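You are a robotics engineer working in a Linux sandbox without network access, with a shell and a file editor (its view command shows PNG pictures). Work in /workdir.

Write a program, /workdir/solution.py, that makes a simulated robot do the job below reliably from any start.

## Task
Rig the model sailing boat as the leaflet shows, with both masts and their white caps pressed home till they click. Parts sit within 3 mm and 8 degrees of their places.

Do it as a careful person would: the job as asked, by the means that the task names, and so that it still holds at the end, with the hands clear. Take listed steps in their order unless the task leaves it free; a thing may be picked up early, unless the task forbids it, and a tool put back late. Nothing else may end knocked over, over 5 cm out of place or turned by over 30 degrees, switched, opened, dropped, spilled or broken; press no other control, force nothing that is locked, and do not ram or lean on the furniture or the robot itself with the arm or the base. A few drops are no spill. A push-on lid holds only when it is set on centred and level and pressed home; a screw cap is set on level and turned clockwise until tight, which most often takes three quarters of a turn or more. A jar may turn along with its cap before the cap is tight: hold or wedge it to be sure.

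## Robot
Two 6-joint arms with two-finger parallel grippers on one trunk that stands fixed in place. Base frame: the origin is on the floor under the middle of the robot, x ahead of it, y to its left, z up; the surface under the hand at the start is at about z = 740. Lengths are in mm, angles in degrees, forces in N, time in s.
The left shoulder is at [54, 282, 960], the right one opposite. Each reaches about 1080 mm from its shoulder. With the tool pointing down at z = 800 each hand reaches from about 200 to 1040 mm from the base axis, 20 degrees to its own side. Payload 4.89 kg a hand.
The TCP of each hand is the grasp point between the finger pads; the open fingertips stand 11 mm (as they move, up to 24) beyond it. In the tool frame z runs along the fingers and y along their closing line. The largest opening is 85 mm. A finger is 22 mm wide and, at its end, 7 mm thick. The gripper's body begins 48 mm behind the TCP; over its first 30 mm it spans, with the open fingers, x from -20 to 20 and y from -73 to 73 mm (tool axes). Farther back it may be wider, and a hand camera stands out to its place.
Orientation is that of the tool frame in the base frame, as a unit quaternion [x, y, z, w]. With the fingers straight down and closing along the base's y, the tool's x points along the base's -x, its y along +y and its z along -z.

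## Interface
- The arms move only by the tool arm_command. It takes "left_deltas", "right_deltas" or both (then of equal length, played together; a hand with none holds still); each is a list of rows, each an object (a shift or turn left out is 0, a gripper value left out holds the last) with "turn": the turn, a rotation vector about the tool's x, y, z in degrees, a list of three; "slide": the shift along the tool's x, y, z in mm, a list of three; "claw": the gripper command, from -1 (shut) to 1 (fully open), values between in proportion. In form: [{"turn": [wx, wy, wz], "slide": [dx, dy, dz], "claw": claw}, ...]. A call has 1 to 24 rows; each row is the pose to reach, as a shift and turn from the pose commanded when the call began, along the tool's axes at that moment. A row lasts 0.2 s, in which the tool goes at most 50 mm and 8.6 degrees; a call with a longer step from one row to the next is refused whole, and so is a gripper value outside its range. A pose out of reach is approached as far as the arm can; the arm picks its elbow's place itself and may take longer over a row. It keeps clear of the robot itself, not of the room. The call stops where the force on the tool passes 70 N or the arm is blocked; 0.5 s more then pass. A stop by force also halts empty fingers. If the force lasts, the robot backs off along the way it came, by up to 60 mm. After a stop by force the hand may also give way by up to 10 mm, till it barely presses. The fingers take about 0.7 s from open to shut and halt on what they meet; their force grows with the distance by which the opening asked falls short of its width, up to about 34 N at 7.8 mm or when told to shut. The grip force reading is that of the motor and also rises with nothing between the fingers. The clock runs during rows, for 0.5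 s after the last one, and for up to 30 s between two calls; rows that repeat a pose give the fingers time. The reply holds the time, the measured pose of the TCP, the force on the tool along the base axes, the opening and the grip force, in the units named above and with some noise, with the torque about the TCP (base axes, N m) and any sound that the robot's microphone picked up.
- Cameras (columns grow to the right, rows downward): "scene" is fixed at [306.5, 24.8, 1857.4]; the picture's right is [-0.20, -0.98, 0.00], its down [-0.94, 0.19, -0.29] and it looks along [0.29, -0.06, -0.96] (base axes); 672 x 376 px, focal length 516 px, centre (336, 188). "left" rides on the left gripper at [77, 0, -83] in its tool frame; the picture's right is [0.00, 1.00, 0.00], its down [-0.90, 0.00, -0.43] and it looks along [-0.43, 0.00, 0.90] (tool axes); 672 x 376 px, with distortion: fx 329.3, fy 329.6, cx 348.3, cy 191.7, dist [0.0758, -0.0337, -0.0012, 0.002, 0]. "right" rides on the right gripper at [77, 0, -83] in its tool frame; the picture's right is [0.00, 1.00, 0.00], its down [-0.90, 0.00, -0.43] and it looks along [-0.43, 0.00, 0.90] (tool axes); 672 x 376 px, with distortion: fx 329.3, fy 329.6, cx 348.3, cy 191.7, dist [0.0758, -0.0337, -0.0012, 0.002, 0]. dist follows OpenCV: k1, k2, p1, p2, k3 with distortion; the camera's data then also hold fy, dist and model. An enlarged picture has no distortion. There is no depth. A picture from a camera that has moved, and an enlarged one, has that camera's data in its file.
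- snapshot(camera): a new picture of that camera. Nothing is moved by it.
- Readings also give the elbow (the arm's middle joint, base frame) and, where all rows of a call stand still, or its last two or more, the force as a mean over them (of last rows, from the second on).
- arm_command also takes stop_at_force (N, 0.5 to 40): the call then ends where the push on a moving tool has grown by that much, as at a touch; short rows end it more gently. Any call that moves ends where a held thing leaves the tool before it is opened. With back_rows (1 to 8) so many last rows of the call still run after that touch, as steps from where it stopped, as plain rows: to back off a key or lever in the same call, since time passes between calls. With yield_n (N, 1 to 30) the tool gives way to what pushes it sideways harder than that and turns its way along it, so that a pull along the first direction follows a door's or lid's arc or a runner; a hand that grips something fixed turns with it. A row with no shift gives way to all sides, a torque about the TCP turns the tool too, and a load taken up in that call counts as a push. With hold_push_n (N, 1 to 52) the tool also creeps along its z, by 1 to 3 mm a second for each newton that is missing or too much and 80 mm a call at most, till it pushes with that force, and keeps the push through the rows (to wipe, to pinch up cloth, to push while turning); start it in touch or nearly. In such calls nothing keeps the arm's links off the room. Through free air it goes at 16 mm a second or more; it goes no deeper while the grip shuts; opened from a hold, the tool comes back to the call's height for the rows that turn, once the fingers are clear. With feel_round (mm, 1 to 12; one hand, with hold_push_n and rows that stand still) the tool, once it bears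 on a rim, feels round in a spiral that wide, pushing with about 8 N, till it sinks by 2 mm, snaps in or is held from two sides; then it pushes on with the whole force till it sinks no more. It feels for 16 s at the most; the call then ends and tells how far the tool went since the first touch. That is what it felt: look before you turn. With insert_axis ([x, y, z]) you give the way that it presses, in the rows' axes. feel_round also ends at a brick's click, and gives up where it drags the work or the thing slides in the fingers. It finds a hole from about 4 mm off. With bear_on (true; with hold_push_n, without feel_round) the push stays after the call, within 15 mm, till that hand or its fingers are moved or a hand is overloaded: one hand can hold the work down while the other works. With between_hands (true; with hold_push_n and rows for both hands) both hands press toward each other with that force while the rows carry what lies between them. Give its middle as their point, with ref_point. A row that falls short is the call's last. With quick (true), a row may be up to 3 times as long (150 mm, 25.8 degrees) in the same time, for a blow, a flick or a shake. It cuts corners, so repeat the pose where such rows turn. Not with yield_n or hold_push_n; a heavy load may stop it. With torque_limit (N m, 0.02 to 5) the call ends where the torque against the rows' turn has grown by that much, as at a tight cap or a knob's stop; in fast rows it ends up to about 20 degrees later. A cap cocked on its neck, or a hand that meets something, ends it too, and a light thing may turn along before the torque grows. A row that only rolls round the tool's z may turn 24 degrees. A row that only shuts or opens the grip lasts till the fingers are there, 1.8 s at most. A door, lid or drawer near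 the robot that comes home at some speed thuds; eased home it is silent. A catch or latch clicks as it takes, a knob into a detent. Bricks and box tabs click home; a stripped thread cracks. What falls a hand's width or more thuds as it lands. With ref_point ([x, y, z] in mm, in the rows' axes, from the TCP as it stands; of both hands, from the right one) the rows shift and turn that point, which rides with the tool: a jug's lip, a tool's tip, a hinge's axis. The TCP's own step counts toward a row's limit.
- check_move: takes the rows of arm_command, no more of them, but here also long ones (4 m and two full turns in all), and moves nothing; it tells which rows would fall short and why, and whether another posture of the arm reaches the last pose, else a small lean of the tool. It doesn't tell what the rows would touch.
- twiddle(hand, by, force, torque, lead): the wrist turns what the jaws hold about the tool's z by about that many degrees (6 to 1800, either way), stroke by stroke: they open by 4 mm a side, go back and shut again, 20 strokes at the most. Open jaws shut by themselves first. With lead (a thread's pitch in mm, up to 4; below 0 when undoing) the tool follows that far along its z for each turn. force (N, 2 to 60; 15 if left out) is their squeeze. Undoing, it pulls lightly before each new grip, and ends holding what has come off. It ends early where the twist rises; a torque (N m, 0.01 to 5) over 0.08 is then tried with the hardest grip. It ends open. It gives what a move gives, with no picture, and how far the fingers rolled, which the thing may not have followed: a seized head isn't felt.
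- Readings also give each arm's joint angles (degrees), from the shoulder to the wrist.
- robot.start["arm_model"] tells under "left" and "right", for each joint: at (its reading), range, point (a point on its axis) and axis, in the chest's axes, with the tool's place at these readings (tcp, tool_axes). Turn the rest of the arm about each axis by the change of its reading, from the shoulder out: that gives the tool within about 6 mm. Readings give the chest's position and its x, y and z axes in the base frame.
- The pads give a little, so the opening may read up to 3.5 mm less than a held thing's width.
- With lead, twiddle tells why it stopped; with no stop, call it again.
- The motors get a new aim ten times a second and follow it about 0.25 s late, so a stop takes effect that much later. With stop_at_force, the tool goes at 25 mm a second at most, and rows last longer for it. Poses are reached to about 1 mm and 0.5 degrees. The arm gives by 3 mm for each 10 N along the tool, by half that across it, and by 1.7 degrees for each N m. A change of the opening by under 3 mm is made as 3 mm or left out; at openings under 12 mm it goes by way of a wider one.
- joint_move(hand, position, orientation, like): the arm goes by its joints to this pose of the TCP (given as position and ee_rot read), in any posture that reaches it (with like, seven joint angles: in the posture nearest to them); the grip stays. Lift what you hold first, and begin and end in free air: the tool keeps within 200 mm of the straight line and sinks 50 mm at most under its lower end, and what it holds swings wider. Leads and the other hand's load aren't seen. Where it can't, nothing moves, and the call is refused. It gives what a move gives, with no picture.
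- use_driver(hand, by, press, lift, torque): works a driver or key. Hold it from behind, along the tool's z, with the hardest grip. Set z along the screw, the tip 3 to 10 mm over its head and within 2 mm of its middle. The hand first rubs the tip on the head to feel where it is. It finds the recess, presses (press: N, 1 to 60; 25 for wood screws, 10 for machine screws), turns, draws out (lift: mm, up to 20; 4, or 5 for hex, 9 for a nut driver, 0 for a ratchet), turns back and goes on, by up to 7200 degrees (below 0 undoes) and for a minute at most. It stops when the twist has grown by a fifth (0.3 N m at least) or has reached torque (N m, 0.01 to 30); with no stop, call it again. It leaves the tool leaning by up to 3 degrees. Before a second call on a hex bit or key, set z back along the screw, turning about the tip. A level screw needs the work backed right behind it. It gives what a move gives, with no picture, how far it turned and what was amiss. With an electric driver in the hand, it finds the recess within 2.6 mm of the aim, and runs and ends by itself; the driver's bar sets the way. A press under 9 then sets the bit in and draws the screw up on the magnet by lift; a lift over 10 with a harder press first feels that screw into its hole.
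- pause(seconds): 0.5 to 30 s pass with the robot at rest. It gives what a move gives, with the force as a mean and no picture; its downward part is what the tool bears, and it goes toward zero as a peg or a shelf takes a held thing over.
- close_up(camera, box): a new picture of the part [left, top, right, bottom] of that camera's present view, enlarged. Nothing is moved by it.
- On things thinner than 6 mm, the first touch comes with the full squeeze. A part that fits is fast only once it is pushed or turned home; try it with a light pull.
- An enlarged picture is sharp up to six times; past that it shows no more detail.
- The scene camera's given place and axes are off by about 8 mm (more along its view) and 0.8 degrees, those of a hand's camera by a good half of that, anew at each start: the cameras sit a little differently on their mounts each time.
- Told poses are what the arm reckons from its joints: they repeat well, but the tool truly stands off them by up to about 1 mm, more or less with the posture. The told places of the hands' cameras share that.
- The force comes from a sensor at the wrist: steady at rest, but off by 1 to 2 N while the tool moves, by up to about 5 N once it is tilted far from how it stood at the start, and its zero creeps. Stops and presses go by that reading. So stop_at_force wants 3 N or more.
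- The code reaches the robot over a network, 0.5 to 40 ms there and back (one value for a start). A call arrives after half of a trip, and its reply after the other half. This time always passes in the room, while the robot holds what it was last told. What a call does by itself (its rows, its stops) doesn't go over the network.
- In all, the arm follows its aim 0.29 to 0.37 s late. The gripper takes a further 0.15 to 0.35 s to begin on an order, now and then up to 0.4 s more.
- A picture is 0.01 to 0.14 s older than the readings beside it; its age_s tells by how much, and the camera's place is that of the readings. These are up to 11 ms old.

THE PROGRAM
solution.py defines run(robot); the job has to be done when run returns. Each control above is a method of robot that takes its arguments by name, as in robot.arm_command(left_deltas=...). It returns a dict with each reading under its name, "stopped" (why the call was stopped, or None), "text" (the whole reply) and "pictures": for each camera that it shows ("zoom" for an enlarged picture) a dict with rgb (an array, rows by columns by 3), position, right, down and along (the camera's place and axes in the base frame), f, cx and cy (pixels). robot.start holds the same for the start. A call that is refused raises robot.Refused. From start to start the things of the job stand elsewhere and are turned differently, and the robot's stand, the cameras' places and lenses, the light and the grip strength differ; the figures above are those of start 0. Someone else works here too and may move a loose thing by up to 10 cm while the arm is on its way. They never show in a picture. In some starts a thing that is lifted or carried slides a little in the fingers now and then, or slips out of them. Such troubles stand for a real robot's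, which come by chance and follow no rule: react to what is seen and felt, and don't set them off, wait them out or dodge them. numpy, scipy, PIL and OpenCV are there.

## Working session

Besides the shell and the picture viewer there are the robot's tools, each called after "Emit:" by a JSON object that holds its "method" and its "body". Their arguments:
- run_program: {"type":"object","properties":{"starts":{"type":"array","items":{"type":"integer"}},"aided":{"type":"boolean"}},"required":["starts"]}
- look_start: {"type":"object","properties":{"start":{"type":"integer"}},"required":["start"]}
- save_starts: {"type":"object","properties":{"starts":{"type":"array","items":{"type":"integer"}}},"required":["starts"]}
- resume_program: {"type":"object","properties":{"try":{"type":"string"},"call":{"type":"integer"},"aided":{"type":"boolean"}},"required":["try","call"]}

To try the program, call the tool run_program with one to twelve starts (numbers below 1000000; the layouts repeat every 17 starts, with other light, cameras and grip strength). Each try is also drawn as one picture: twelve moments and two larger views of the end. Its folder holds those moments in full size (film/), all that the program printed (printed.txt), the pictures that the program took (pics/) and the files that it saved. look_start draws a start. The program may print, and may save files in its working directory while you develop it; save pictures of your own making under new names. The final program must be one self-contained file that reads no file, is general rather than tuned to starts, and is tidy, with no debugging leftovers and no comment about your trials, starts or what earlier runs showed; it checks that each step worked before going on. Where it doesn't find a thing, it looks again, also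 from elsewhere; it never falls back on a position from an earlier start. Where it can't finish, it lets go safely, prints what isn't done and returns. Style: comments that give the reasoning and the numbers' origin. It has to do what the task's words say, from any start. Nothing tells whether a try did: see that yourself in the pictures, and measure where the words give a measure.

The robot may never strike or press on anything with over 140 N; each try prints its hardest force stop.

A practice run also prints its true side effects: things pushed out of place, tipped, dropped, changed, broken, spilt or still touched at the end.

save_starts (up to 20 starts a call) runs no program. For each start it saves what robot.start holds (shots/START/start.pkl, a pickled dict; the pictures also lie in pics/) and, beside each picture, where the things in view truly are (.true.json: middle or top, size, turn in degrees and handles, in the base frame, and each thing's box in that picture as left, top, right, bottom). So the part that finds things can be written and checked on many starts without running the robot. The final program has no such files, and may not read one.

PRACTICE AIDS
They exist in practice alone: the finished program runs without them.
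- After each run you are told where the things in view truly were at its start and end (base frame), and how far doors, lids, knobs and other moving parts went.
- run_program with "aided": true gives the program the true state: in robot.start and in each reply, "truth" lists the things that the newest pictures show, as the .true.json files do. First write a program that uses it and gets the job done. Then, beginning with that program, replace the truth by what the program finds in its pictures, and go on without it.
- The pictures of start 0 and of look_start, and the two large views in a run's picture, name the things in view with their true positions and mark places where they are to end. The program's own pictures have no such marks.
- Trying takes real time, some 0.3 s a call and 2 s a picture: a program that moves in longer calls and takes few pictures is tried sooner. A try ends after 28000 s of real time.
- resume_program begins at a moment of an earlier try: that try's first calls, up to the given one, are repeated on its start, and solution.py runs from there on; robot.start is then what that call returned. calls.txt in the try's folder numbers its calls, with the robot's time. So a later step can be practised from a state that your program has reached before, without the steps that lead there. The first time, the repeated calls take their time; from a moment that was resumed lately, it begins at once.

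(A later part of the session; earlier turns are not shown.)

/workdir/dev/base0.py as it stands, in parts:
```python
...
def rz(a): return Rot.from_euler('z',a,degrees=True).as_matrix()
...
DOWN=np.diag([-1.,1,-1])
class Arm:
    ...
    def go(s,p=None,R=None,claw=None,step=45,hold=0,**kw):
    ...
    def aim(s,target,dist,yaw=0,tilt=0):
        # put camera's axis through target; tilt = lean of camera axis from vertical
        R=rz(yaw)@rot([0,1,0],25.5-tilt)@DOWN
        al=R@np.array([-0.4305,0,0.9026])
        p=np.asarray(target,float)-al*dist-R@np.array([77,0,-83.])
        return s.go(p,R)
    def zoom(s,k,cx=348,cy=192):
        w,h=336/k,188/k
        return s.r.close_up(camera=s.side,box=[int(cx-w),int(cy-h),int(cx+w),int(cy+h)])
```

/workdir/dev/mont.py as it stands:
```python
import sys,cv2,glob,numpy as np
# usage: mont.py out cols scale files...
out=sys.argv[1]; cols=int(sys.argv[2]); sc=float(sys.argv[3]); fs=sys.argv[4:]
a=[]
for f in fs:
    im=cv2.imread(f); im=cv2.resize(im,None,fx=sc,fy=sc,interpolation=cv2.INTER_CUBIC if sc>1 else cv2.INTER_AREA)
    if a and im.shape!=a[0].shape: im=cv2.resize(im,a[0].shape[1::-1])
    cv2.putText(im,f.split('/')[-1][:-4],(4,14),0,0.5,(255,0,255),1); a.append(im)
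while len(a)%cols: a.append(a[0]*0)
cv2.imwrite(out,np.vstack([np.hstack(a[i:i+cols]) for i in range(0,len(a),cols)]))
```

View /tmp/m.png

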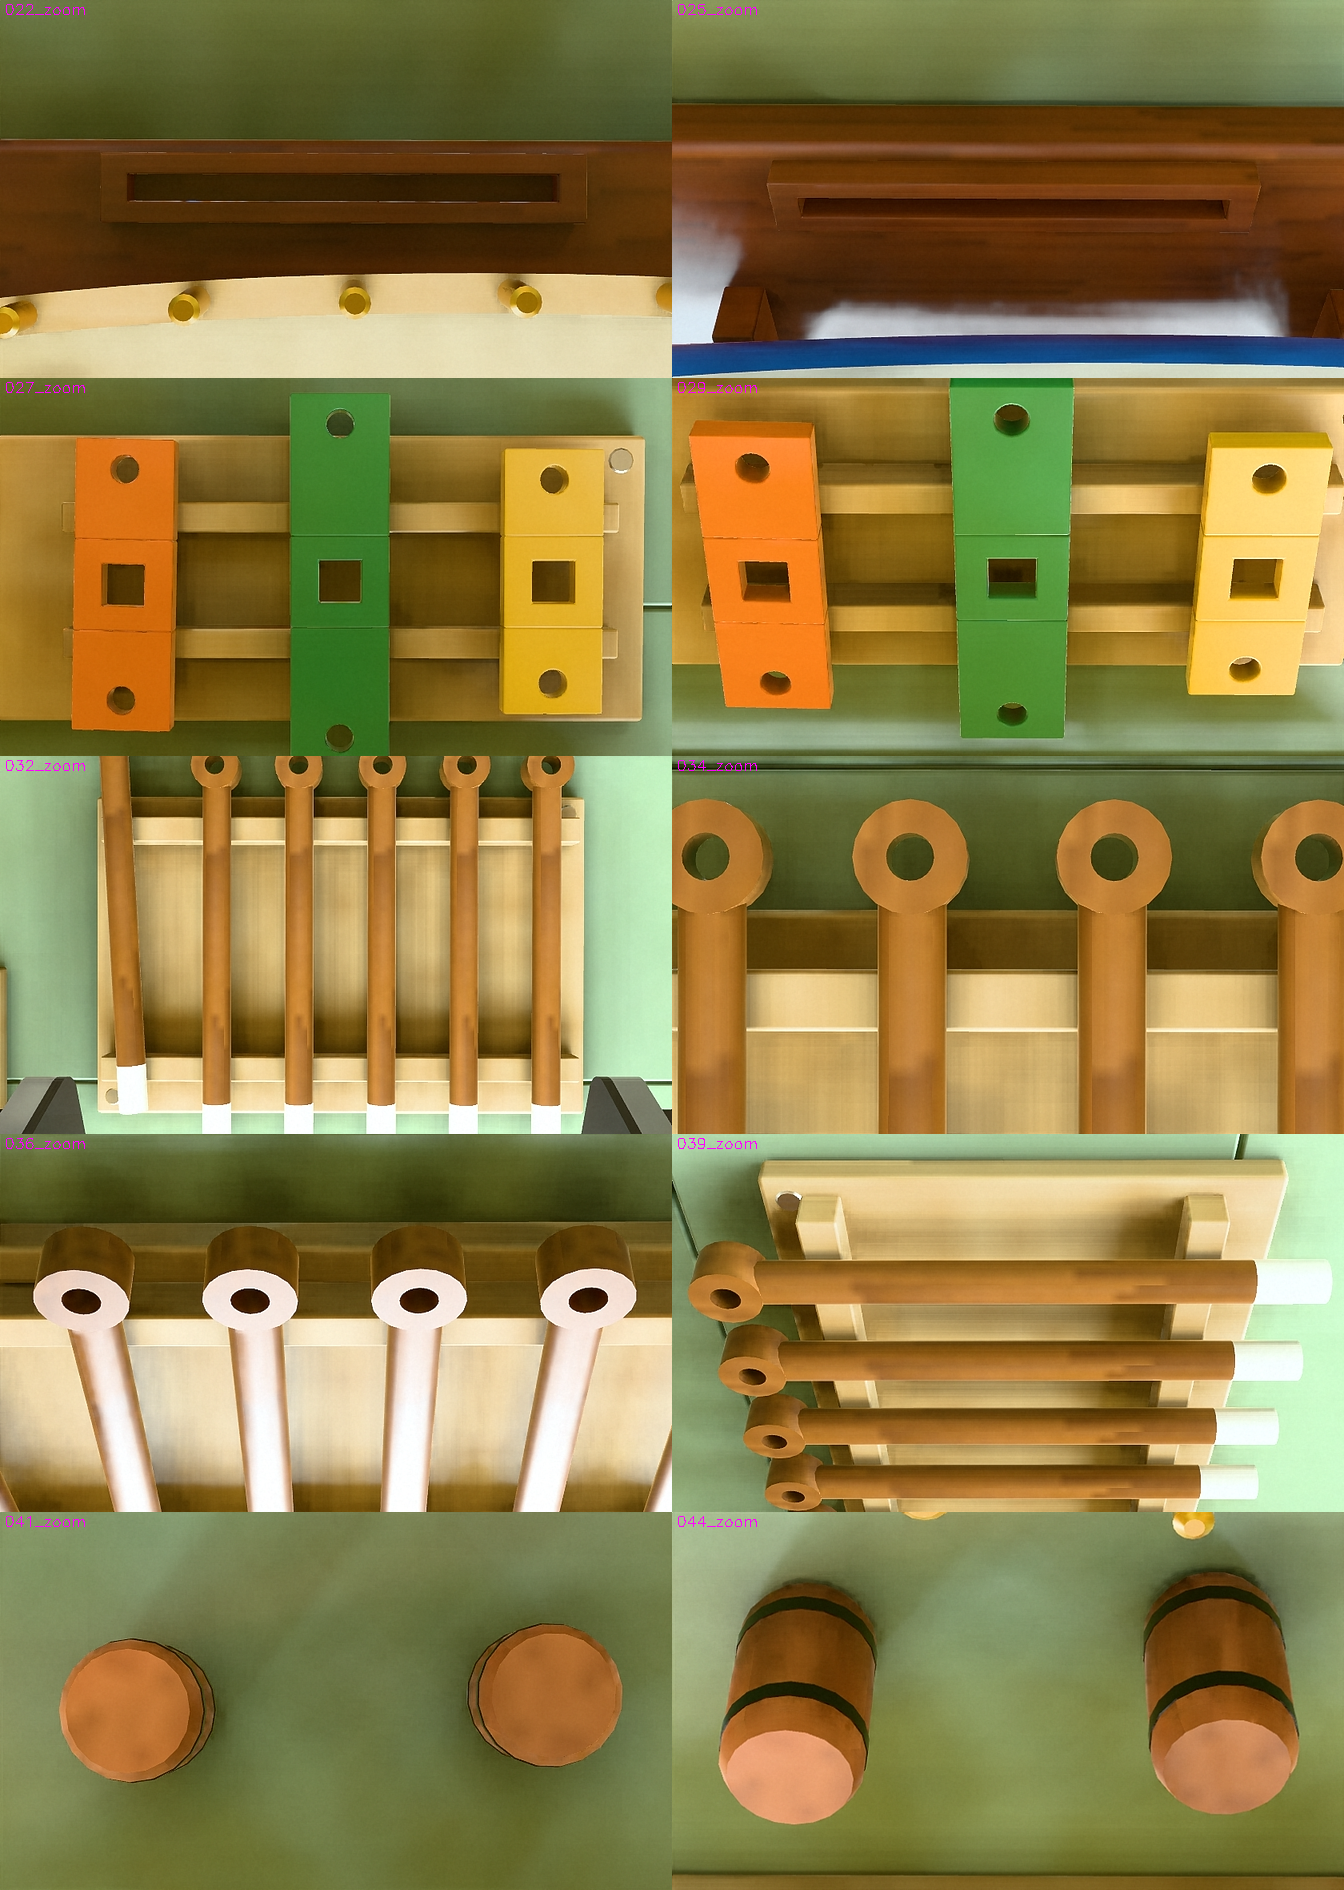

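View /tmp/m2.png

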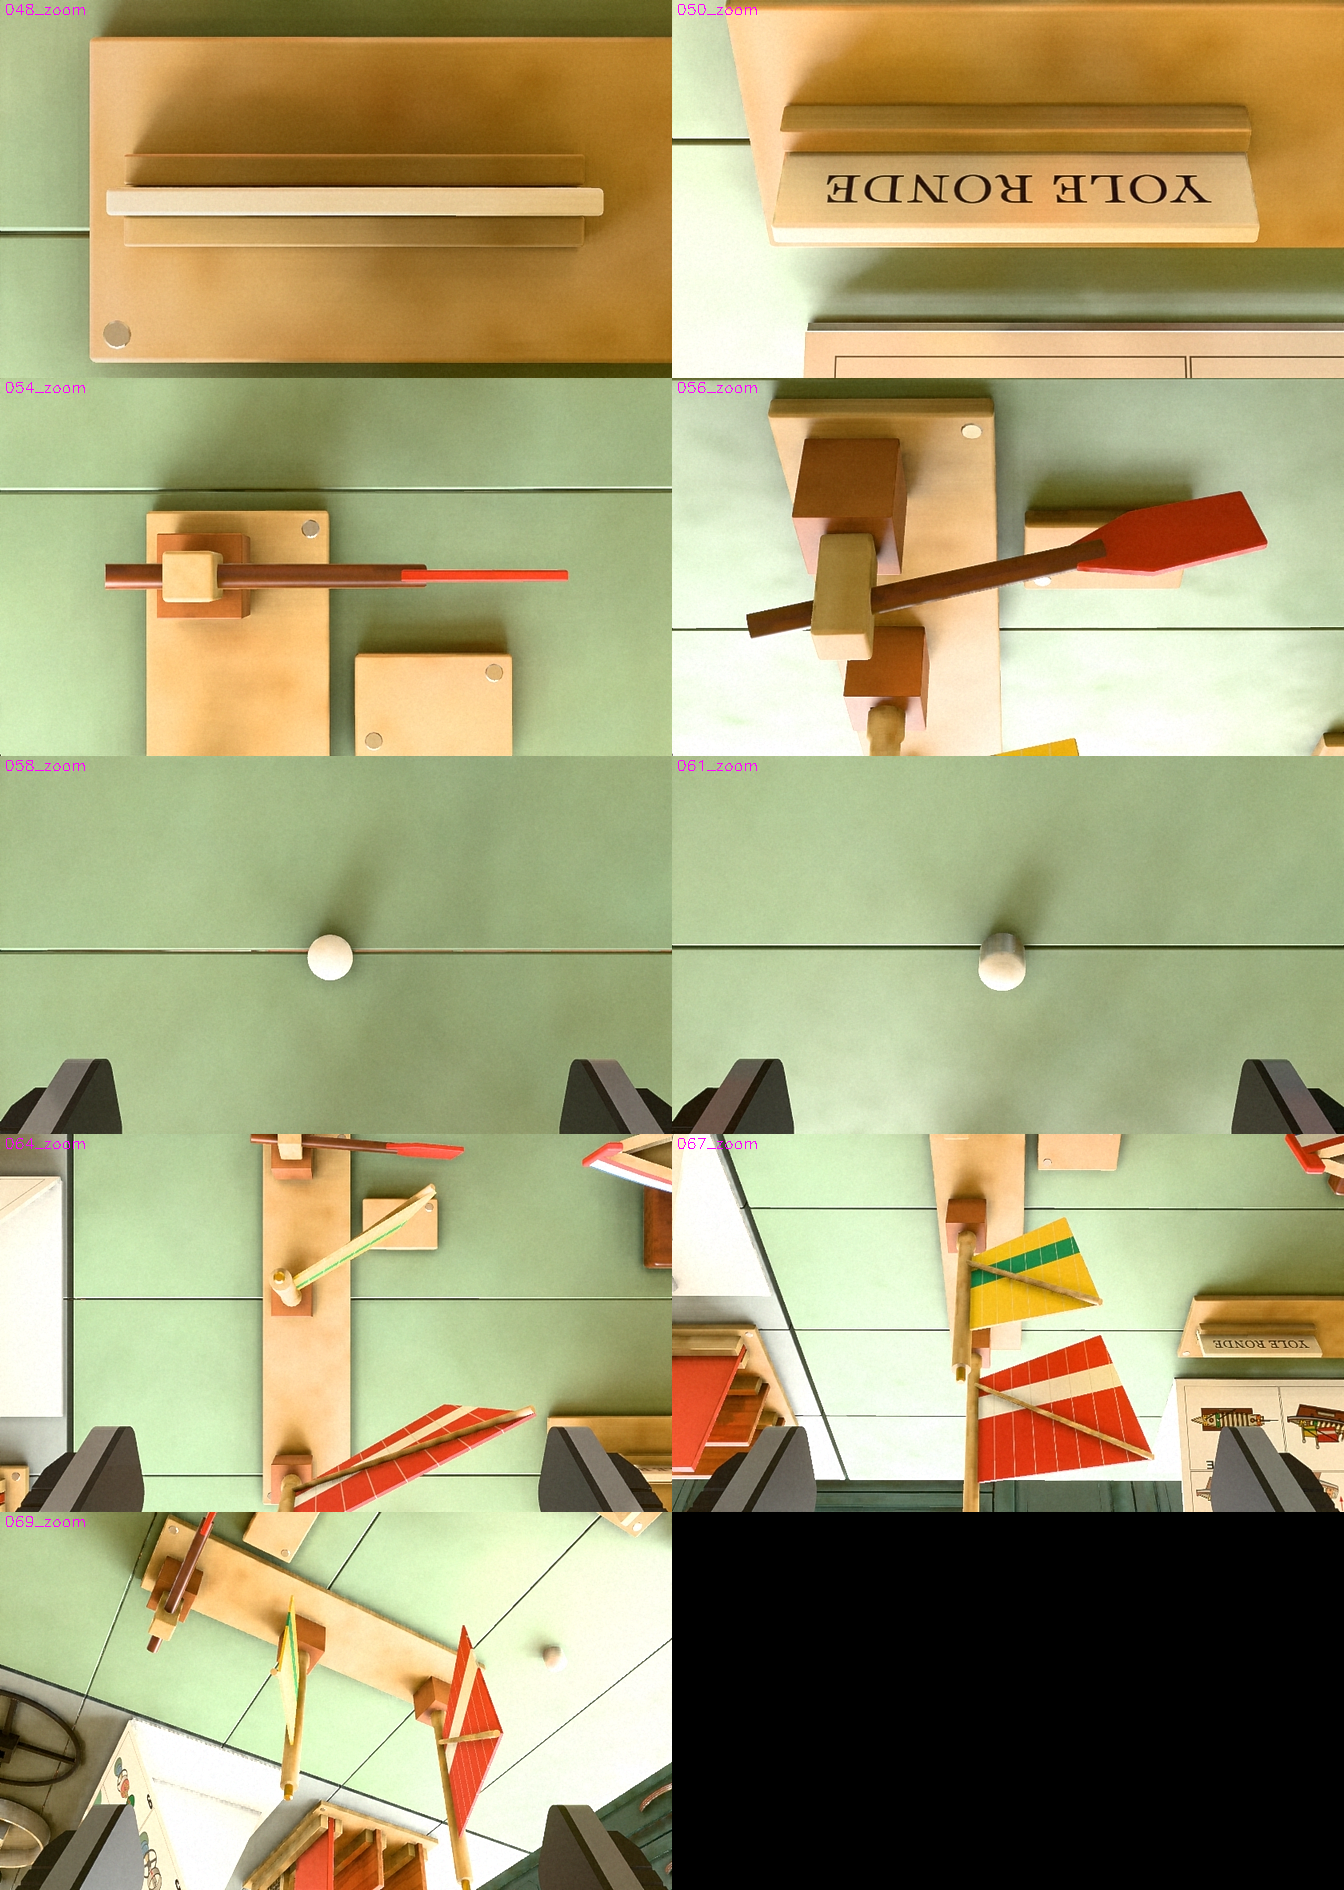

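```bash
cd /workdir/dev; cat > e3.py <<'E'
def run(robot):
    L=Arm(robot,'left'); Rr=Arm(robot,'right')
    def v(A,t,d,yaw,tilt,k):
        r=A.aim(t,d,yaw,tilt); A.zoom(k); print(t,d,yaw,tilt,k,r['stopped'],A.p)
    v(Rr,[481,-139,746],300,0,0,2.4)
    v(Rr,[481,-139,746],300,90,0,2.4)
    v(Rr,[481,-139,746],300,0,40,2.4)
    v(Rr,[481,-139,746],300,-90,40,2.4)
    v(Rr,[481,-139,746],300,160,30,2.4)
    v(Rr,[860,-252,746],330,0,10,2.0)
    v(Rr,[870,-252,746],330,60,20,2.0)
    v(Rr,[870,-252,746],330,-60,20,2.0)
    v(Rr,[690,-295,760],330,0,0,1.8)
    v(Rr,[690,-295,760],330,90,0,1.8)
    v(Rr,[690,-295,760],330,90,40,1.8)
    v(Rr,[570,-290,780],280,0,65,3)
    v(Rr,[570,-290,780],280,20,40,3)
    v(Rr,[570,-290,780],280,-60,30,3)
    v(Rr,[800,-60,760],300,30,40,3)
    Rr.go([600,-100,1150],DOWN)
    v(Rr,[930,100,850],420,30,40,1)
    v(Rr,[930,100,850],420,0,40,1)
    # look at the left gripper from the side
    L.go([600,230,1000],DOWN)
    v(Rr,[600,230,1060],400,90,75,1.3)
    L.go([600,230,1000],rz(90)@DOWN)
    Rr.zoom(1.3)
    for c in (1,0.5,0,-0.4,-0.7,-1):
        L.go(claw=c,hold=5); print(c,L.last['left_opening'],L.last['left_finger_force']); Rr.zoom(2.6,348,215); robot.snapshot(camera='left')
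    L.go([600,230,1000],DOWN)
    Rr.zoom(2.6,348,215)
E
cat base0.py e3.py > ../solution.py
```

```text
(no output)
```

Emit:
{"method": "run_program", "body": {"starts": [4]}}

```text
start 4: the program crashed; ended at 45 s after 33 calls; force stops 0; side effects: none; picture: runs/006_start4/film.png
truly, at the start (base frame, mm): model boat hull middle [527.0, 206.0, 790.0], turned -79.0 degrees; hiking pole middle [788.0, 507.0, 763.0], turned -87.0 degrees; hiking pole middle [766.0, 468.0, 763.0], turned -90.0 degrees; hiking pole middle [766.0, 436.0, 763.0], turned -90.0 degrees; hiking pole middle [766.0, 404.0, 763.0], turned -90.0 degrees; hiking pole middle [766.0, 372.0, 763.0], turned -90.0 degrees; hiking pole middle [766.0, 340.0, 763.0], turned -90.0 degrees; thwart middle [815.0, 251.0, 761.0], turned -90.0 degrees; thwart middle [815.0, 195.0, 761.0], turned -90.0 degrees; thwart middle [817.0, 152.0, 761.0], turned -91.0 degrees; water keg middle [897.0, 352.0, 758.0], turned 106.0 degrees; water keg middle [818.0, 89.0, 766.0], turned 180.0 degrees; name board middle [815.0, -65.0, 764.0], turned -90.0 degrees; steering oar middle [570.0, -284.0, 782.0], turned -90.0 degrees; mainsail middle [888.0, -252.0, 746.0], turned -62.0 degrees; foresail middle [481.0, -139.0, 746.0], turned 0.0 degrees
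truly, at the end (base frame, mm): model boat hull middle [527.0, 206.0, 790.0], turned -79.0 degrees; hiking pole middle [788.0, 507.0, 763.0], turned -87.0 degrees; hiking pole middle [766.0, 468.0, 763.0], turned -90.0 degrees; hiking pole middle [766.0, 436.0, 763.0], turned -90.0 degrees; hiking pole middle [766.0, 404.0, 763.0], turned -90.0 degrees; hiking pole middle [766.0, 372.0, 763.0], turned -90.0 degrees; hiking pole middle [766.0, 340.0, 763.0], turned -90.0 degrees; thwart middle [815.0, 251.0, 761.0], turned -90.0 degrees; thwart middle [815.0, 195.0, 761.0], turned -90.0 degrees; thwart middle [817.0, 152.0, 761.0], turned -91.0 degrees; water keg middle [897.0, 352.0, 758.0], turned 106.0 degrees; water keg middle [818.0, 89.0, 766.0], turned 180.0 degrees; name board middle [815.0, -65.0, 764.0], turned -90.0 degrees; steering oar middle [570.0, -284.0, 782.0], turned -90.0 degrees; mainsail middle [888.0, -252.0, 746.0], turned -62.0 degrees; foresail middle [481.0, -139.0, 746.0], turned 0.0 degrees
[481, -139, 746] 300 0 0 2.4 None [ 514.5 -138.7  938.3]
[481, -139, 746] 300 90 0 2.4 None [ 481.4 -105.7  938.2]
[481, -139, 746] 300 0 40 2.4 None [ 383.3 -139.1  914. ]
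[481, -139, 746] 300 -90 40 2.4 None [481.3 -41.7 914.7]
[481, -139, 746] 300 160 30 2.4 None [ 518.2 -112.9  923.6]
[860, -252, 746] 330 0 10 2.0 None [ 853.9 -253.3  969.6]
[870, -252, 746] 330 60 20 2.0 None [ 848.4 -290.9  965.9]
[870, -252, 746] 330 -60 20 2.0 None [ 847.9 -213.2  965.5]
[690, -295, 760] 330 0 0 1.8 None [ 724.4 -295.7  982.4]
[690, -295, 760] 330 90 0 1.8 None [ 690.  -260.5  981.5]
[690, -295, 760] 330 90 40 1.8 None [ 689.3 -412.4  951.8]
[570, -290, 780] 280 0 65 3 None [ 441.2 -297.   887.2]
[570, -290, 780] 280 20 40 3 None [ 490.3 -318.7  933.5]
[570, -290, 780] 280 -60 30 3 None [ 542.1 -240.5  946.1]
[800, -60, 760] 300 30 40 3 None [ 715.8 -109.3  929.1]
Traceback (most recent call last):
  File "solution.py", line 53, in run
    v(Rr,[930,100,850],420,30,40,1)
    ~^^^^^^^^^^^^^^^^^^^^^^^^^^^^^^
  File "solution.py", line 36, in v
    r=A.aim(t,d,yaw,tilt); A.zoom(k); print(t,d,yaw,tilt,k,r['stopped'],A.p)
                           ~~~~~~^^^
  File "solution.py", line 32, in zoom
    return s.r.close_up(camera=s.side,box=[int(cx-w),int(cy-h),int(cx+w),int(cy+h)])
           ~~~~~~~~~~~~^^^^^^^^^^^^^^^^^^^^^^^^^^^^^^^^^^^^^^^^^^^^^^^^^^^^^^^^^^^^^
Refused: 684 is not a number from 0 to 672
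```

```bash
cd /workdir/dev; sed -i 's/box=\[int(cx-w),int(cy-h),int(cx+w),int(cy+h)\]/box=[max(0,int(cx-w)),max(0,int(cy-h)),min(672,int(cx+w)),min(376,int(cy+h))]/' base0.py; cat > e4.py <<'E'
def run(robot):
    L=Arm(robot,'left'); Rr=Arm(robot,'right')
    def v(A,t,d,yaw,tilt,k):
        r=A.aim(t,d,yaw,tilt); A.zoom(k); print(t,d,yaw,tilt,k,r['stopped'],A.p)
    Rr.go([600,-100,1150],DOWN)
    v(Rr,[930,100,850],420,30,40,1.1)
    v(Rr,[930,100,850],420,0,40,1.1)
    L.go([600,230,1000],DOWN)
    v(Rr,[600,230,1060],400,90,75,1.1)
    L.go([600,230,1000],rz(90)@DOWN)
    Rr.zoom(1.1)
    for c in (1,0.5,0,-0.4,-0.7,-1):
        L.go(claw=c,hold=5); print(c,L.last['left_opening'],L.last['left_finger_force']); Rr.zoom(2.6,348,155); robot.snapshot(camera='left')
    L.go([600,230,1000],DOWN)
    Rr.zoom(2.6,348,155)
E
cat base0.py e4.py > ../solution.py; cd ..;  F=(runs/006_start4/pics/*zoom.png); python3 dev/mont.py /tmp/m.png 2 1 ${F[@]:0:1} ${F[@]:2:1} ${F[@]:4:2} ${F[@]:9:4}
```

```text
(no output)
```

Emit:
{"method": "run_program", "body": {"starts": [4]}}

```text
start 4: the program ran to its end; ended at 29 s after 30 calls; force stops 0; side effects: none; picture: runs/007_start4/film.png
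truly, at the start (base frame, mm): model boat hull middle [527.0, 206.0, 790.0], turned -79.0 degrees; hiking pole middle [788.0, 507.0, 763.0], turned -87.0 degrees; hiking pole middle [766.0, 468.0, 763.0], turned -90.0 degrees; hiking pole middle [766.0, 436.0, 763.0], turned -90.0 degrees; hiking pole middle [766.0, 404.0, 763.0], turned -90.0 degrees; hiking pole middle [766.0, 372.0, 763.0], turned -90.0 degrees; hiking pole middle [766.0, 340.0, 763.0], turned -90.0 degrees; thwart middle [815.0, 251.0, 761.0], turned -90.0 degrees; thwart middle [815.0, 195.0, 761.0], turned -90.0 degrees; thwart middle [817.0, 152.0, 761.0], turned -91.0 degrees; water keg middle [897.0, 352.0, 758.0], turned 106.0 degrees; water keg middle [818.0, 89.0, 766.0], turned 180.0 degrees; name board middle [815.0, -65.0, 764.0], turned -90.0 degrees; steering oar middle [570.0, -284.0, 782.0], turned -90.0 degrees; mainsail middle [888.0, -252.0, 746.0], turned -62.0 degrees; foresail middle [481.0, -139.0, 746.0], turned 0.0 degrees
truly, at the end (base frame, mm): model boat hull middle [527.0, 206.0, 790.0], turned -79.0 degrees; hiking pole middle [788.0, 507.0, 763.0], turned -87.0 degrees; hiking pole middle [766.0, 468.0, 763.0], turned -90.0 degrees; hiking pole middle [766.0, 436.0, 763.0], turned -90.0 degrees; hiking pole middle [766.0, 404.0, 763.0], turned -90.0 degrees; hiking pole middle [766.0, 372.0, 763.0], turned -90.0 degrees; hiking pole middle [766.0, 340.0, 763.0], turned -90.0 degrees; thwart middle [815.0, 251.0, 761.0], turned -90.0 degrees; thwart middle [815.0, 195.0, 761.0], turned -90.0 degrees; thwart middle [817.0, 152.0, 761.0], turned -91.0 degrees; water keg middle [897.0, 352.0, 758.0], turned 106.0 degrees; water keg middle [818.0, 89.0, 766.0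], turned 180.0 degrees; name board middle [815.0, -65.0, 764.0], turned -90.0 degrees; steering oar middle [570.0, -284.0, 782.0], turned -90.0 degrees; mainsail middle [888.0, -252.0, 746.0], turned -62.0 degrees; foresail middle [481.0, -139.0, 746.0], turned 0.0 degrees
[930, 100, 850] 420 30 40 1.1 None [ 779.2   12.5 1110.3]
[930, 100, 850] 420 0 40 1.1 None [ 755.7   99.4 1111.1]
[600, 230, 1060] 400 90 75 1.1 None [ 600.   -43.5 1168.5]
1 85.1 0.0
0.5 64.4 0.0
0 42.5 0.1
-0.4 25.2 0.0
-0.7 12.6 0.0
-1 0.0 29.7
```

View /tmp/m.png

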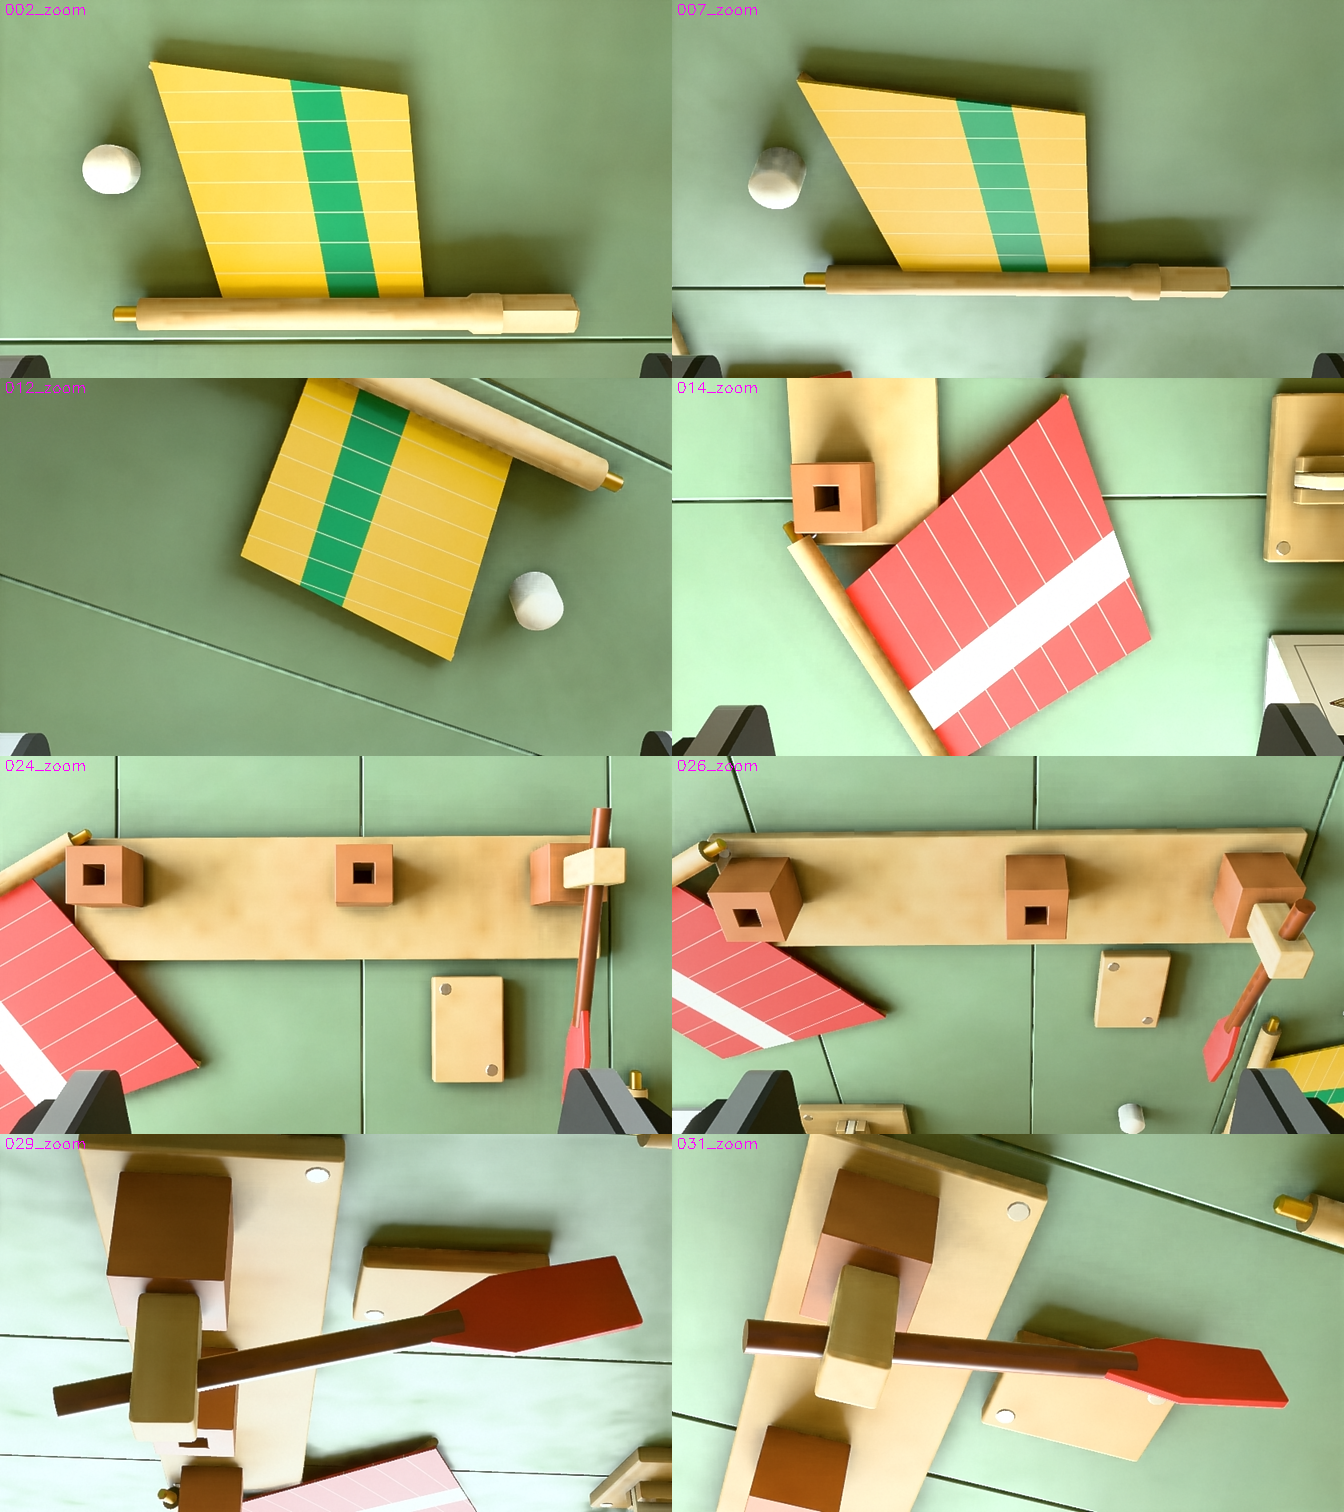

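```bash
cd /workdir;  F=(runs/007_start4/pics/*zoom.png); G=(runs/007_start4/pics/*left.png); python3 dev/mont.py /tmp/m.png 2 1 ${F[@]:0:5} ${F[@]:8:3} ${G[@]:4:1} ${G[@]:6:1}
```

```text
(no output)
```

View /tmp/m.png

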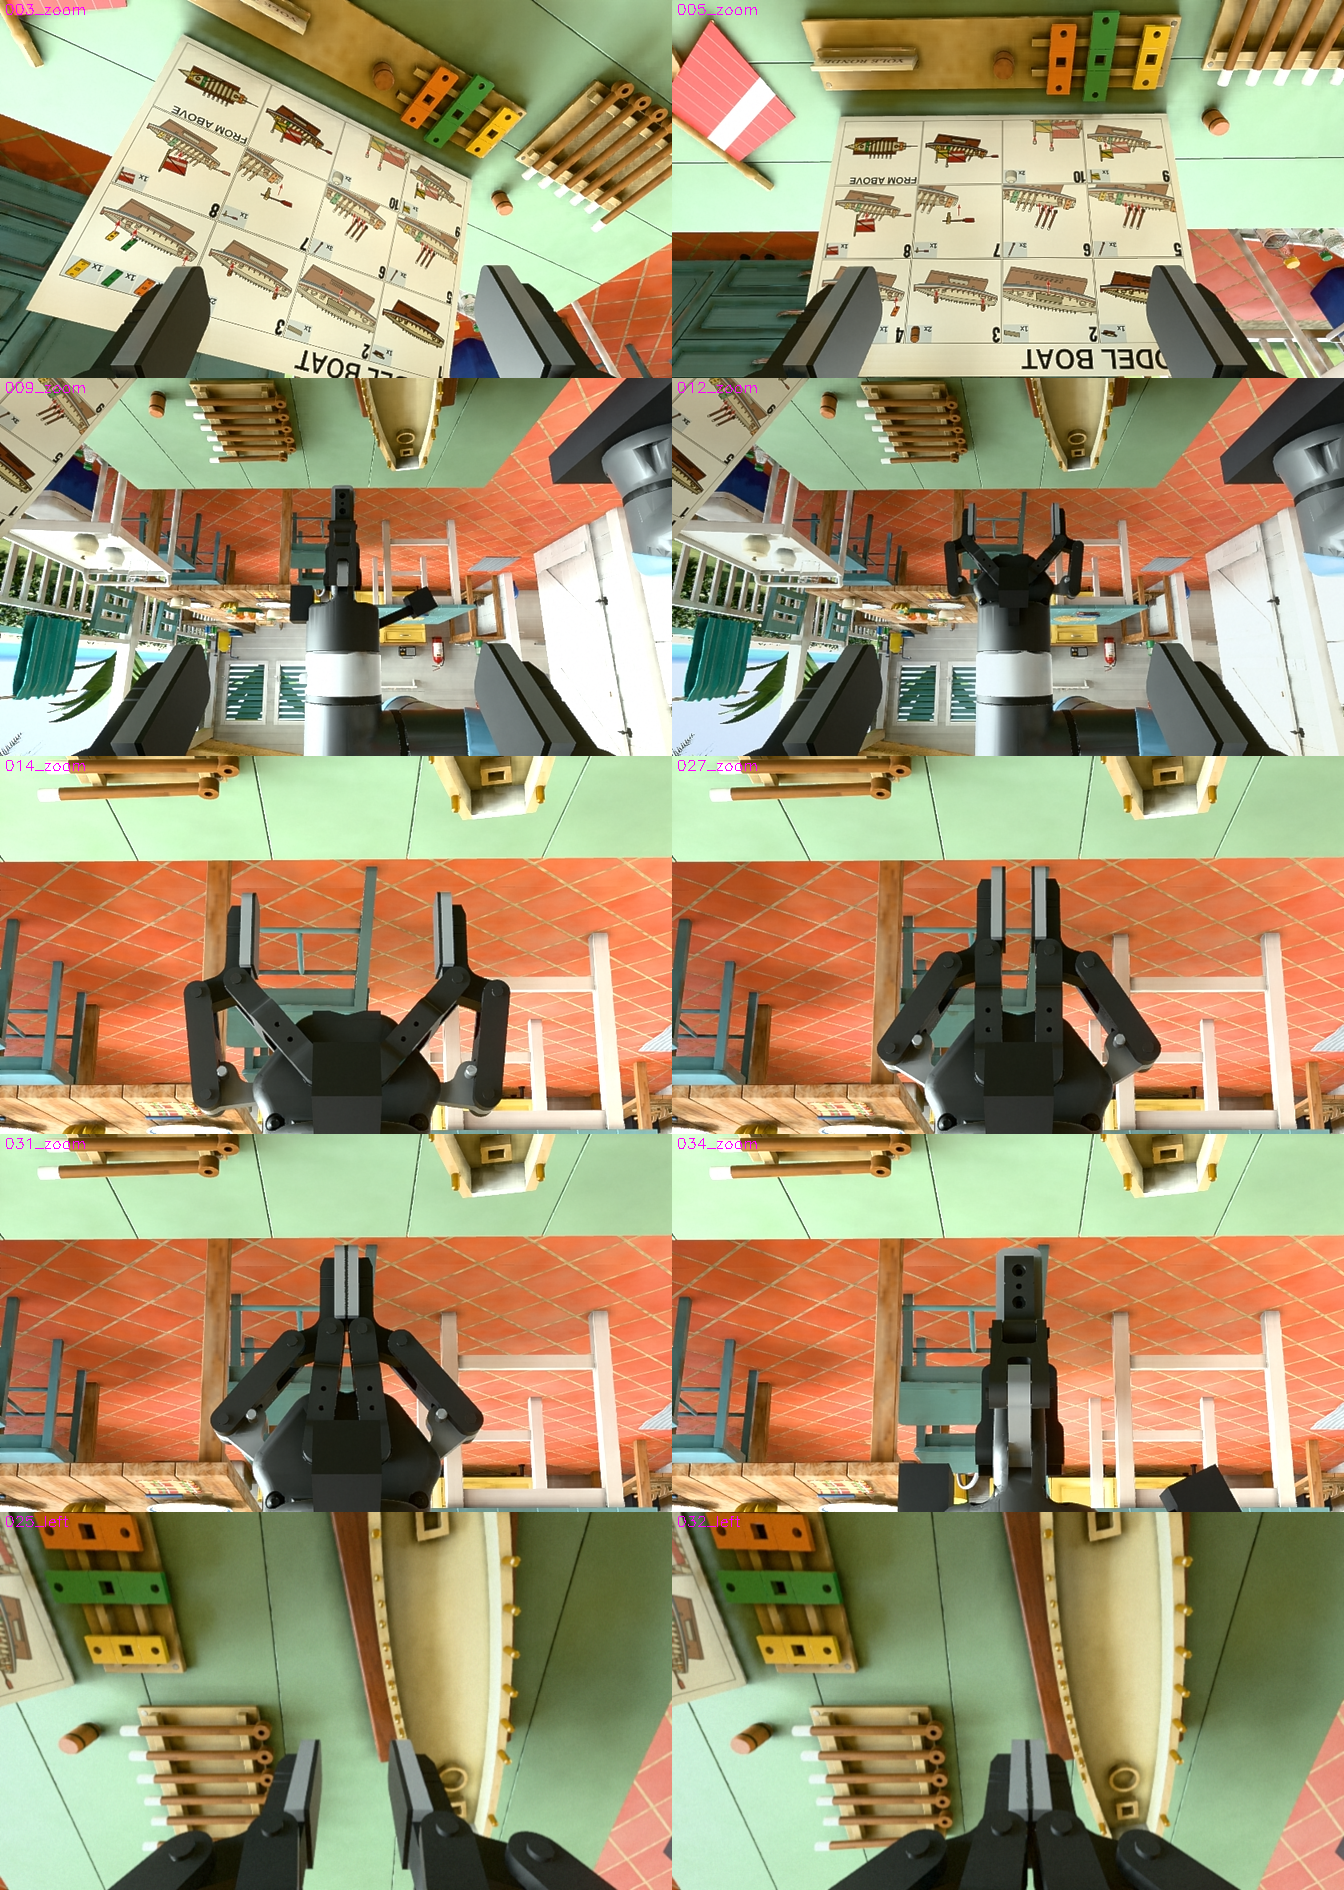

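```bash
cd /workdir/dev; cat > ba.py <<'E'
import sys,json,glob,pickle,numpy as np,cv2
from scipy.spatial.transform import Rotation as Rot
from scipy.optimize import least_squares
def load(f):
    d=json.load(open(f[:-4]+'.json')); d['rgb']=cv2.imread(f)[:,:,::-1].copy(); d['file']=f
    R=np.array([d['right'],d['down'],d['along']]).T; u,_,vt=np.linalg.svd(R); d['R0']=u@vt; d['p0']=np.array(d['position']); d['R']=d['R0']; d['p']=d['p0']; d['f0']=d['f']
    return d
def setcal(d,e):
    d['R']=d['R0']@Rot.from_rotvec(e[3:6],degrees=True).as_matrix(); d['p']=d['p0']+d['R0']@e[:3]
    if len(e)>6: d['f']=d['f0']*(1+e[6]/100)
    return d
def rays(d,uv):
    uv=np.atleast_2d(uv).astype(float); v=np.c_[(uv[:,0]-d['cx'])/d['f'],(uv[:,1]-d['cy'])/d['f'],np.ones(len(uv))]@d['R'].T
    return v/np.linalg.norm(v,axis=1)[:,None]
def proj(d,P):
    q=(np.atleast_2d(P)-d['p'])@d['R']; return np.c_[q[:,0]/q[:,2]*d['f']+d['cx'],q[:,1]/q[:,2]*d['f']+d['cy']]
def onz(d,uv,z):
    v=rays(d,uv); return d['p']+v*((z-d['p'][2])/v[:,2])[:,None]
def tri(*obs):
    A=np.zeros((3,3));b=np.zeros(3)
    for d,uv in obs:
        v=rays(d,uv)[0]; M=np.eye(3)-np.outer(v,v); A+=M;b+=M@d['p']
    X=np.linalg.solve(A,b); return X, max(np.linalg.norm(proj(d,X)[0]-uv) for d,uv in obs)
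def calib(V):
    sift=cv2.SIFT_create(contrastThreshold=0.015,enable_precise_upscale=True)
    K=[sift.detectAndCompute(cv2.cvtColor(d['rgb'],cv2.COLOR_RGB2GRAY),None) for d in V]
    M=[]
    def gap(a,b,ua,ub):
        ra,rb=rays(a,ua),rays(b,ub); n=np.cross(ra,rb); s=np.linalg.norm(n,axis=1); n/=s[:,None]
        t=b['p']-a['p']; la=np.einsum('ij,ij->i',np.cross(t,rb),n)/s
        return n@t, a['p']+ra*la[:,None], s
    for i in range(len(V)):
        for j in range(i):
            if K[i][1] is None or K[j][1] is None or len(K[j][0])<3: continue
            m=[x for x,y in cv2.BFMatcher().knnMatch(K[i][1],K[j][1],k=2) if x.distance<.8*y.distance]
            if not m: continue
            ua=np.array([K[i][0][x.queryIdx].pt for x in m])+.5; ub=np.array([K[j][0][x.trainIdx].pt for x in m])+.5
            g,X,s=gap(V[i],V[j],ua,ub); ok=(abs(g)<14)&(X[:,2]>725)&(X[:,2]<960)&(s>.08)
            if ok.sum()>=4: M.append((i,j,ua[ok],ub[ok]))
    def res(e):
        for d in V: setcal(d,e)
        return np.r_[np.concatenate([gap(V[i],V[j],a,b)[0] for i,j,a,b in M]),e[:3]/10,e[3:6]/1]
    e=np.zeros(6)
    for sc in (3,1,.3): e=least_squares(res,e,loss='cauchy',f_scale=sc).x
    r=res(e); print(len(r),'median',np.median(abs(r)),np.round(e,3)); return e
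if __name__=='__main__':
    C={}
    F=sorted(glob.glob('../runs/005_start6/pics/*zoom.png'))
    for name,fs in dict(L6=sorted(glob.glob('../runs/004_start6/pics/*zoom.png'))+F[:18],R6=F[18:],R4=sorted(glob.glob('../runs/006_start4/pics/*zoom.png'))+sorted(glob.glob('../runs/007_start4/pics/*zoom.png'))[:2]).items():
        C[name]=calib([load(f) for f in fs])
    pickle.dump(C,open('cal.pkl','wb'))
E
python3 ba.py; cd ..; python3 dev/mont.py /tmp/m.png 2 1 $(ls runs/005_start6/pics/*zoom.png | head -8)
```

```text
907 median 0.8793536116438222 [ 2.86  -1.028 -6.275 -0.236 -0.426 -0.059]
72 median 2.0610857324489915 [ 0.206 -0.037 -4.792  0.126 -0.269 -0.289]
654 median 0.6805763862515369 [-5.446 -2.564 -1.248  0.024  0.471  0.363]
```

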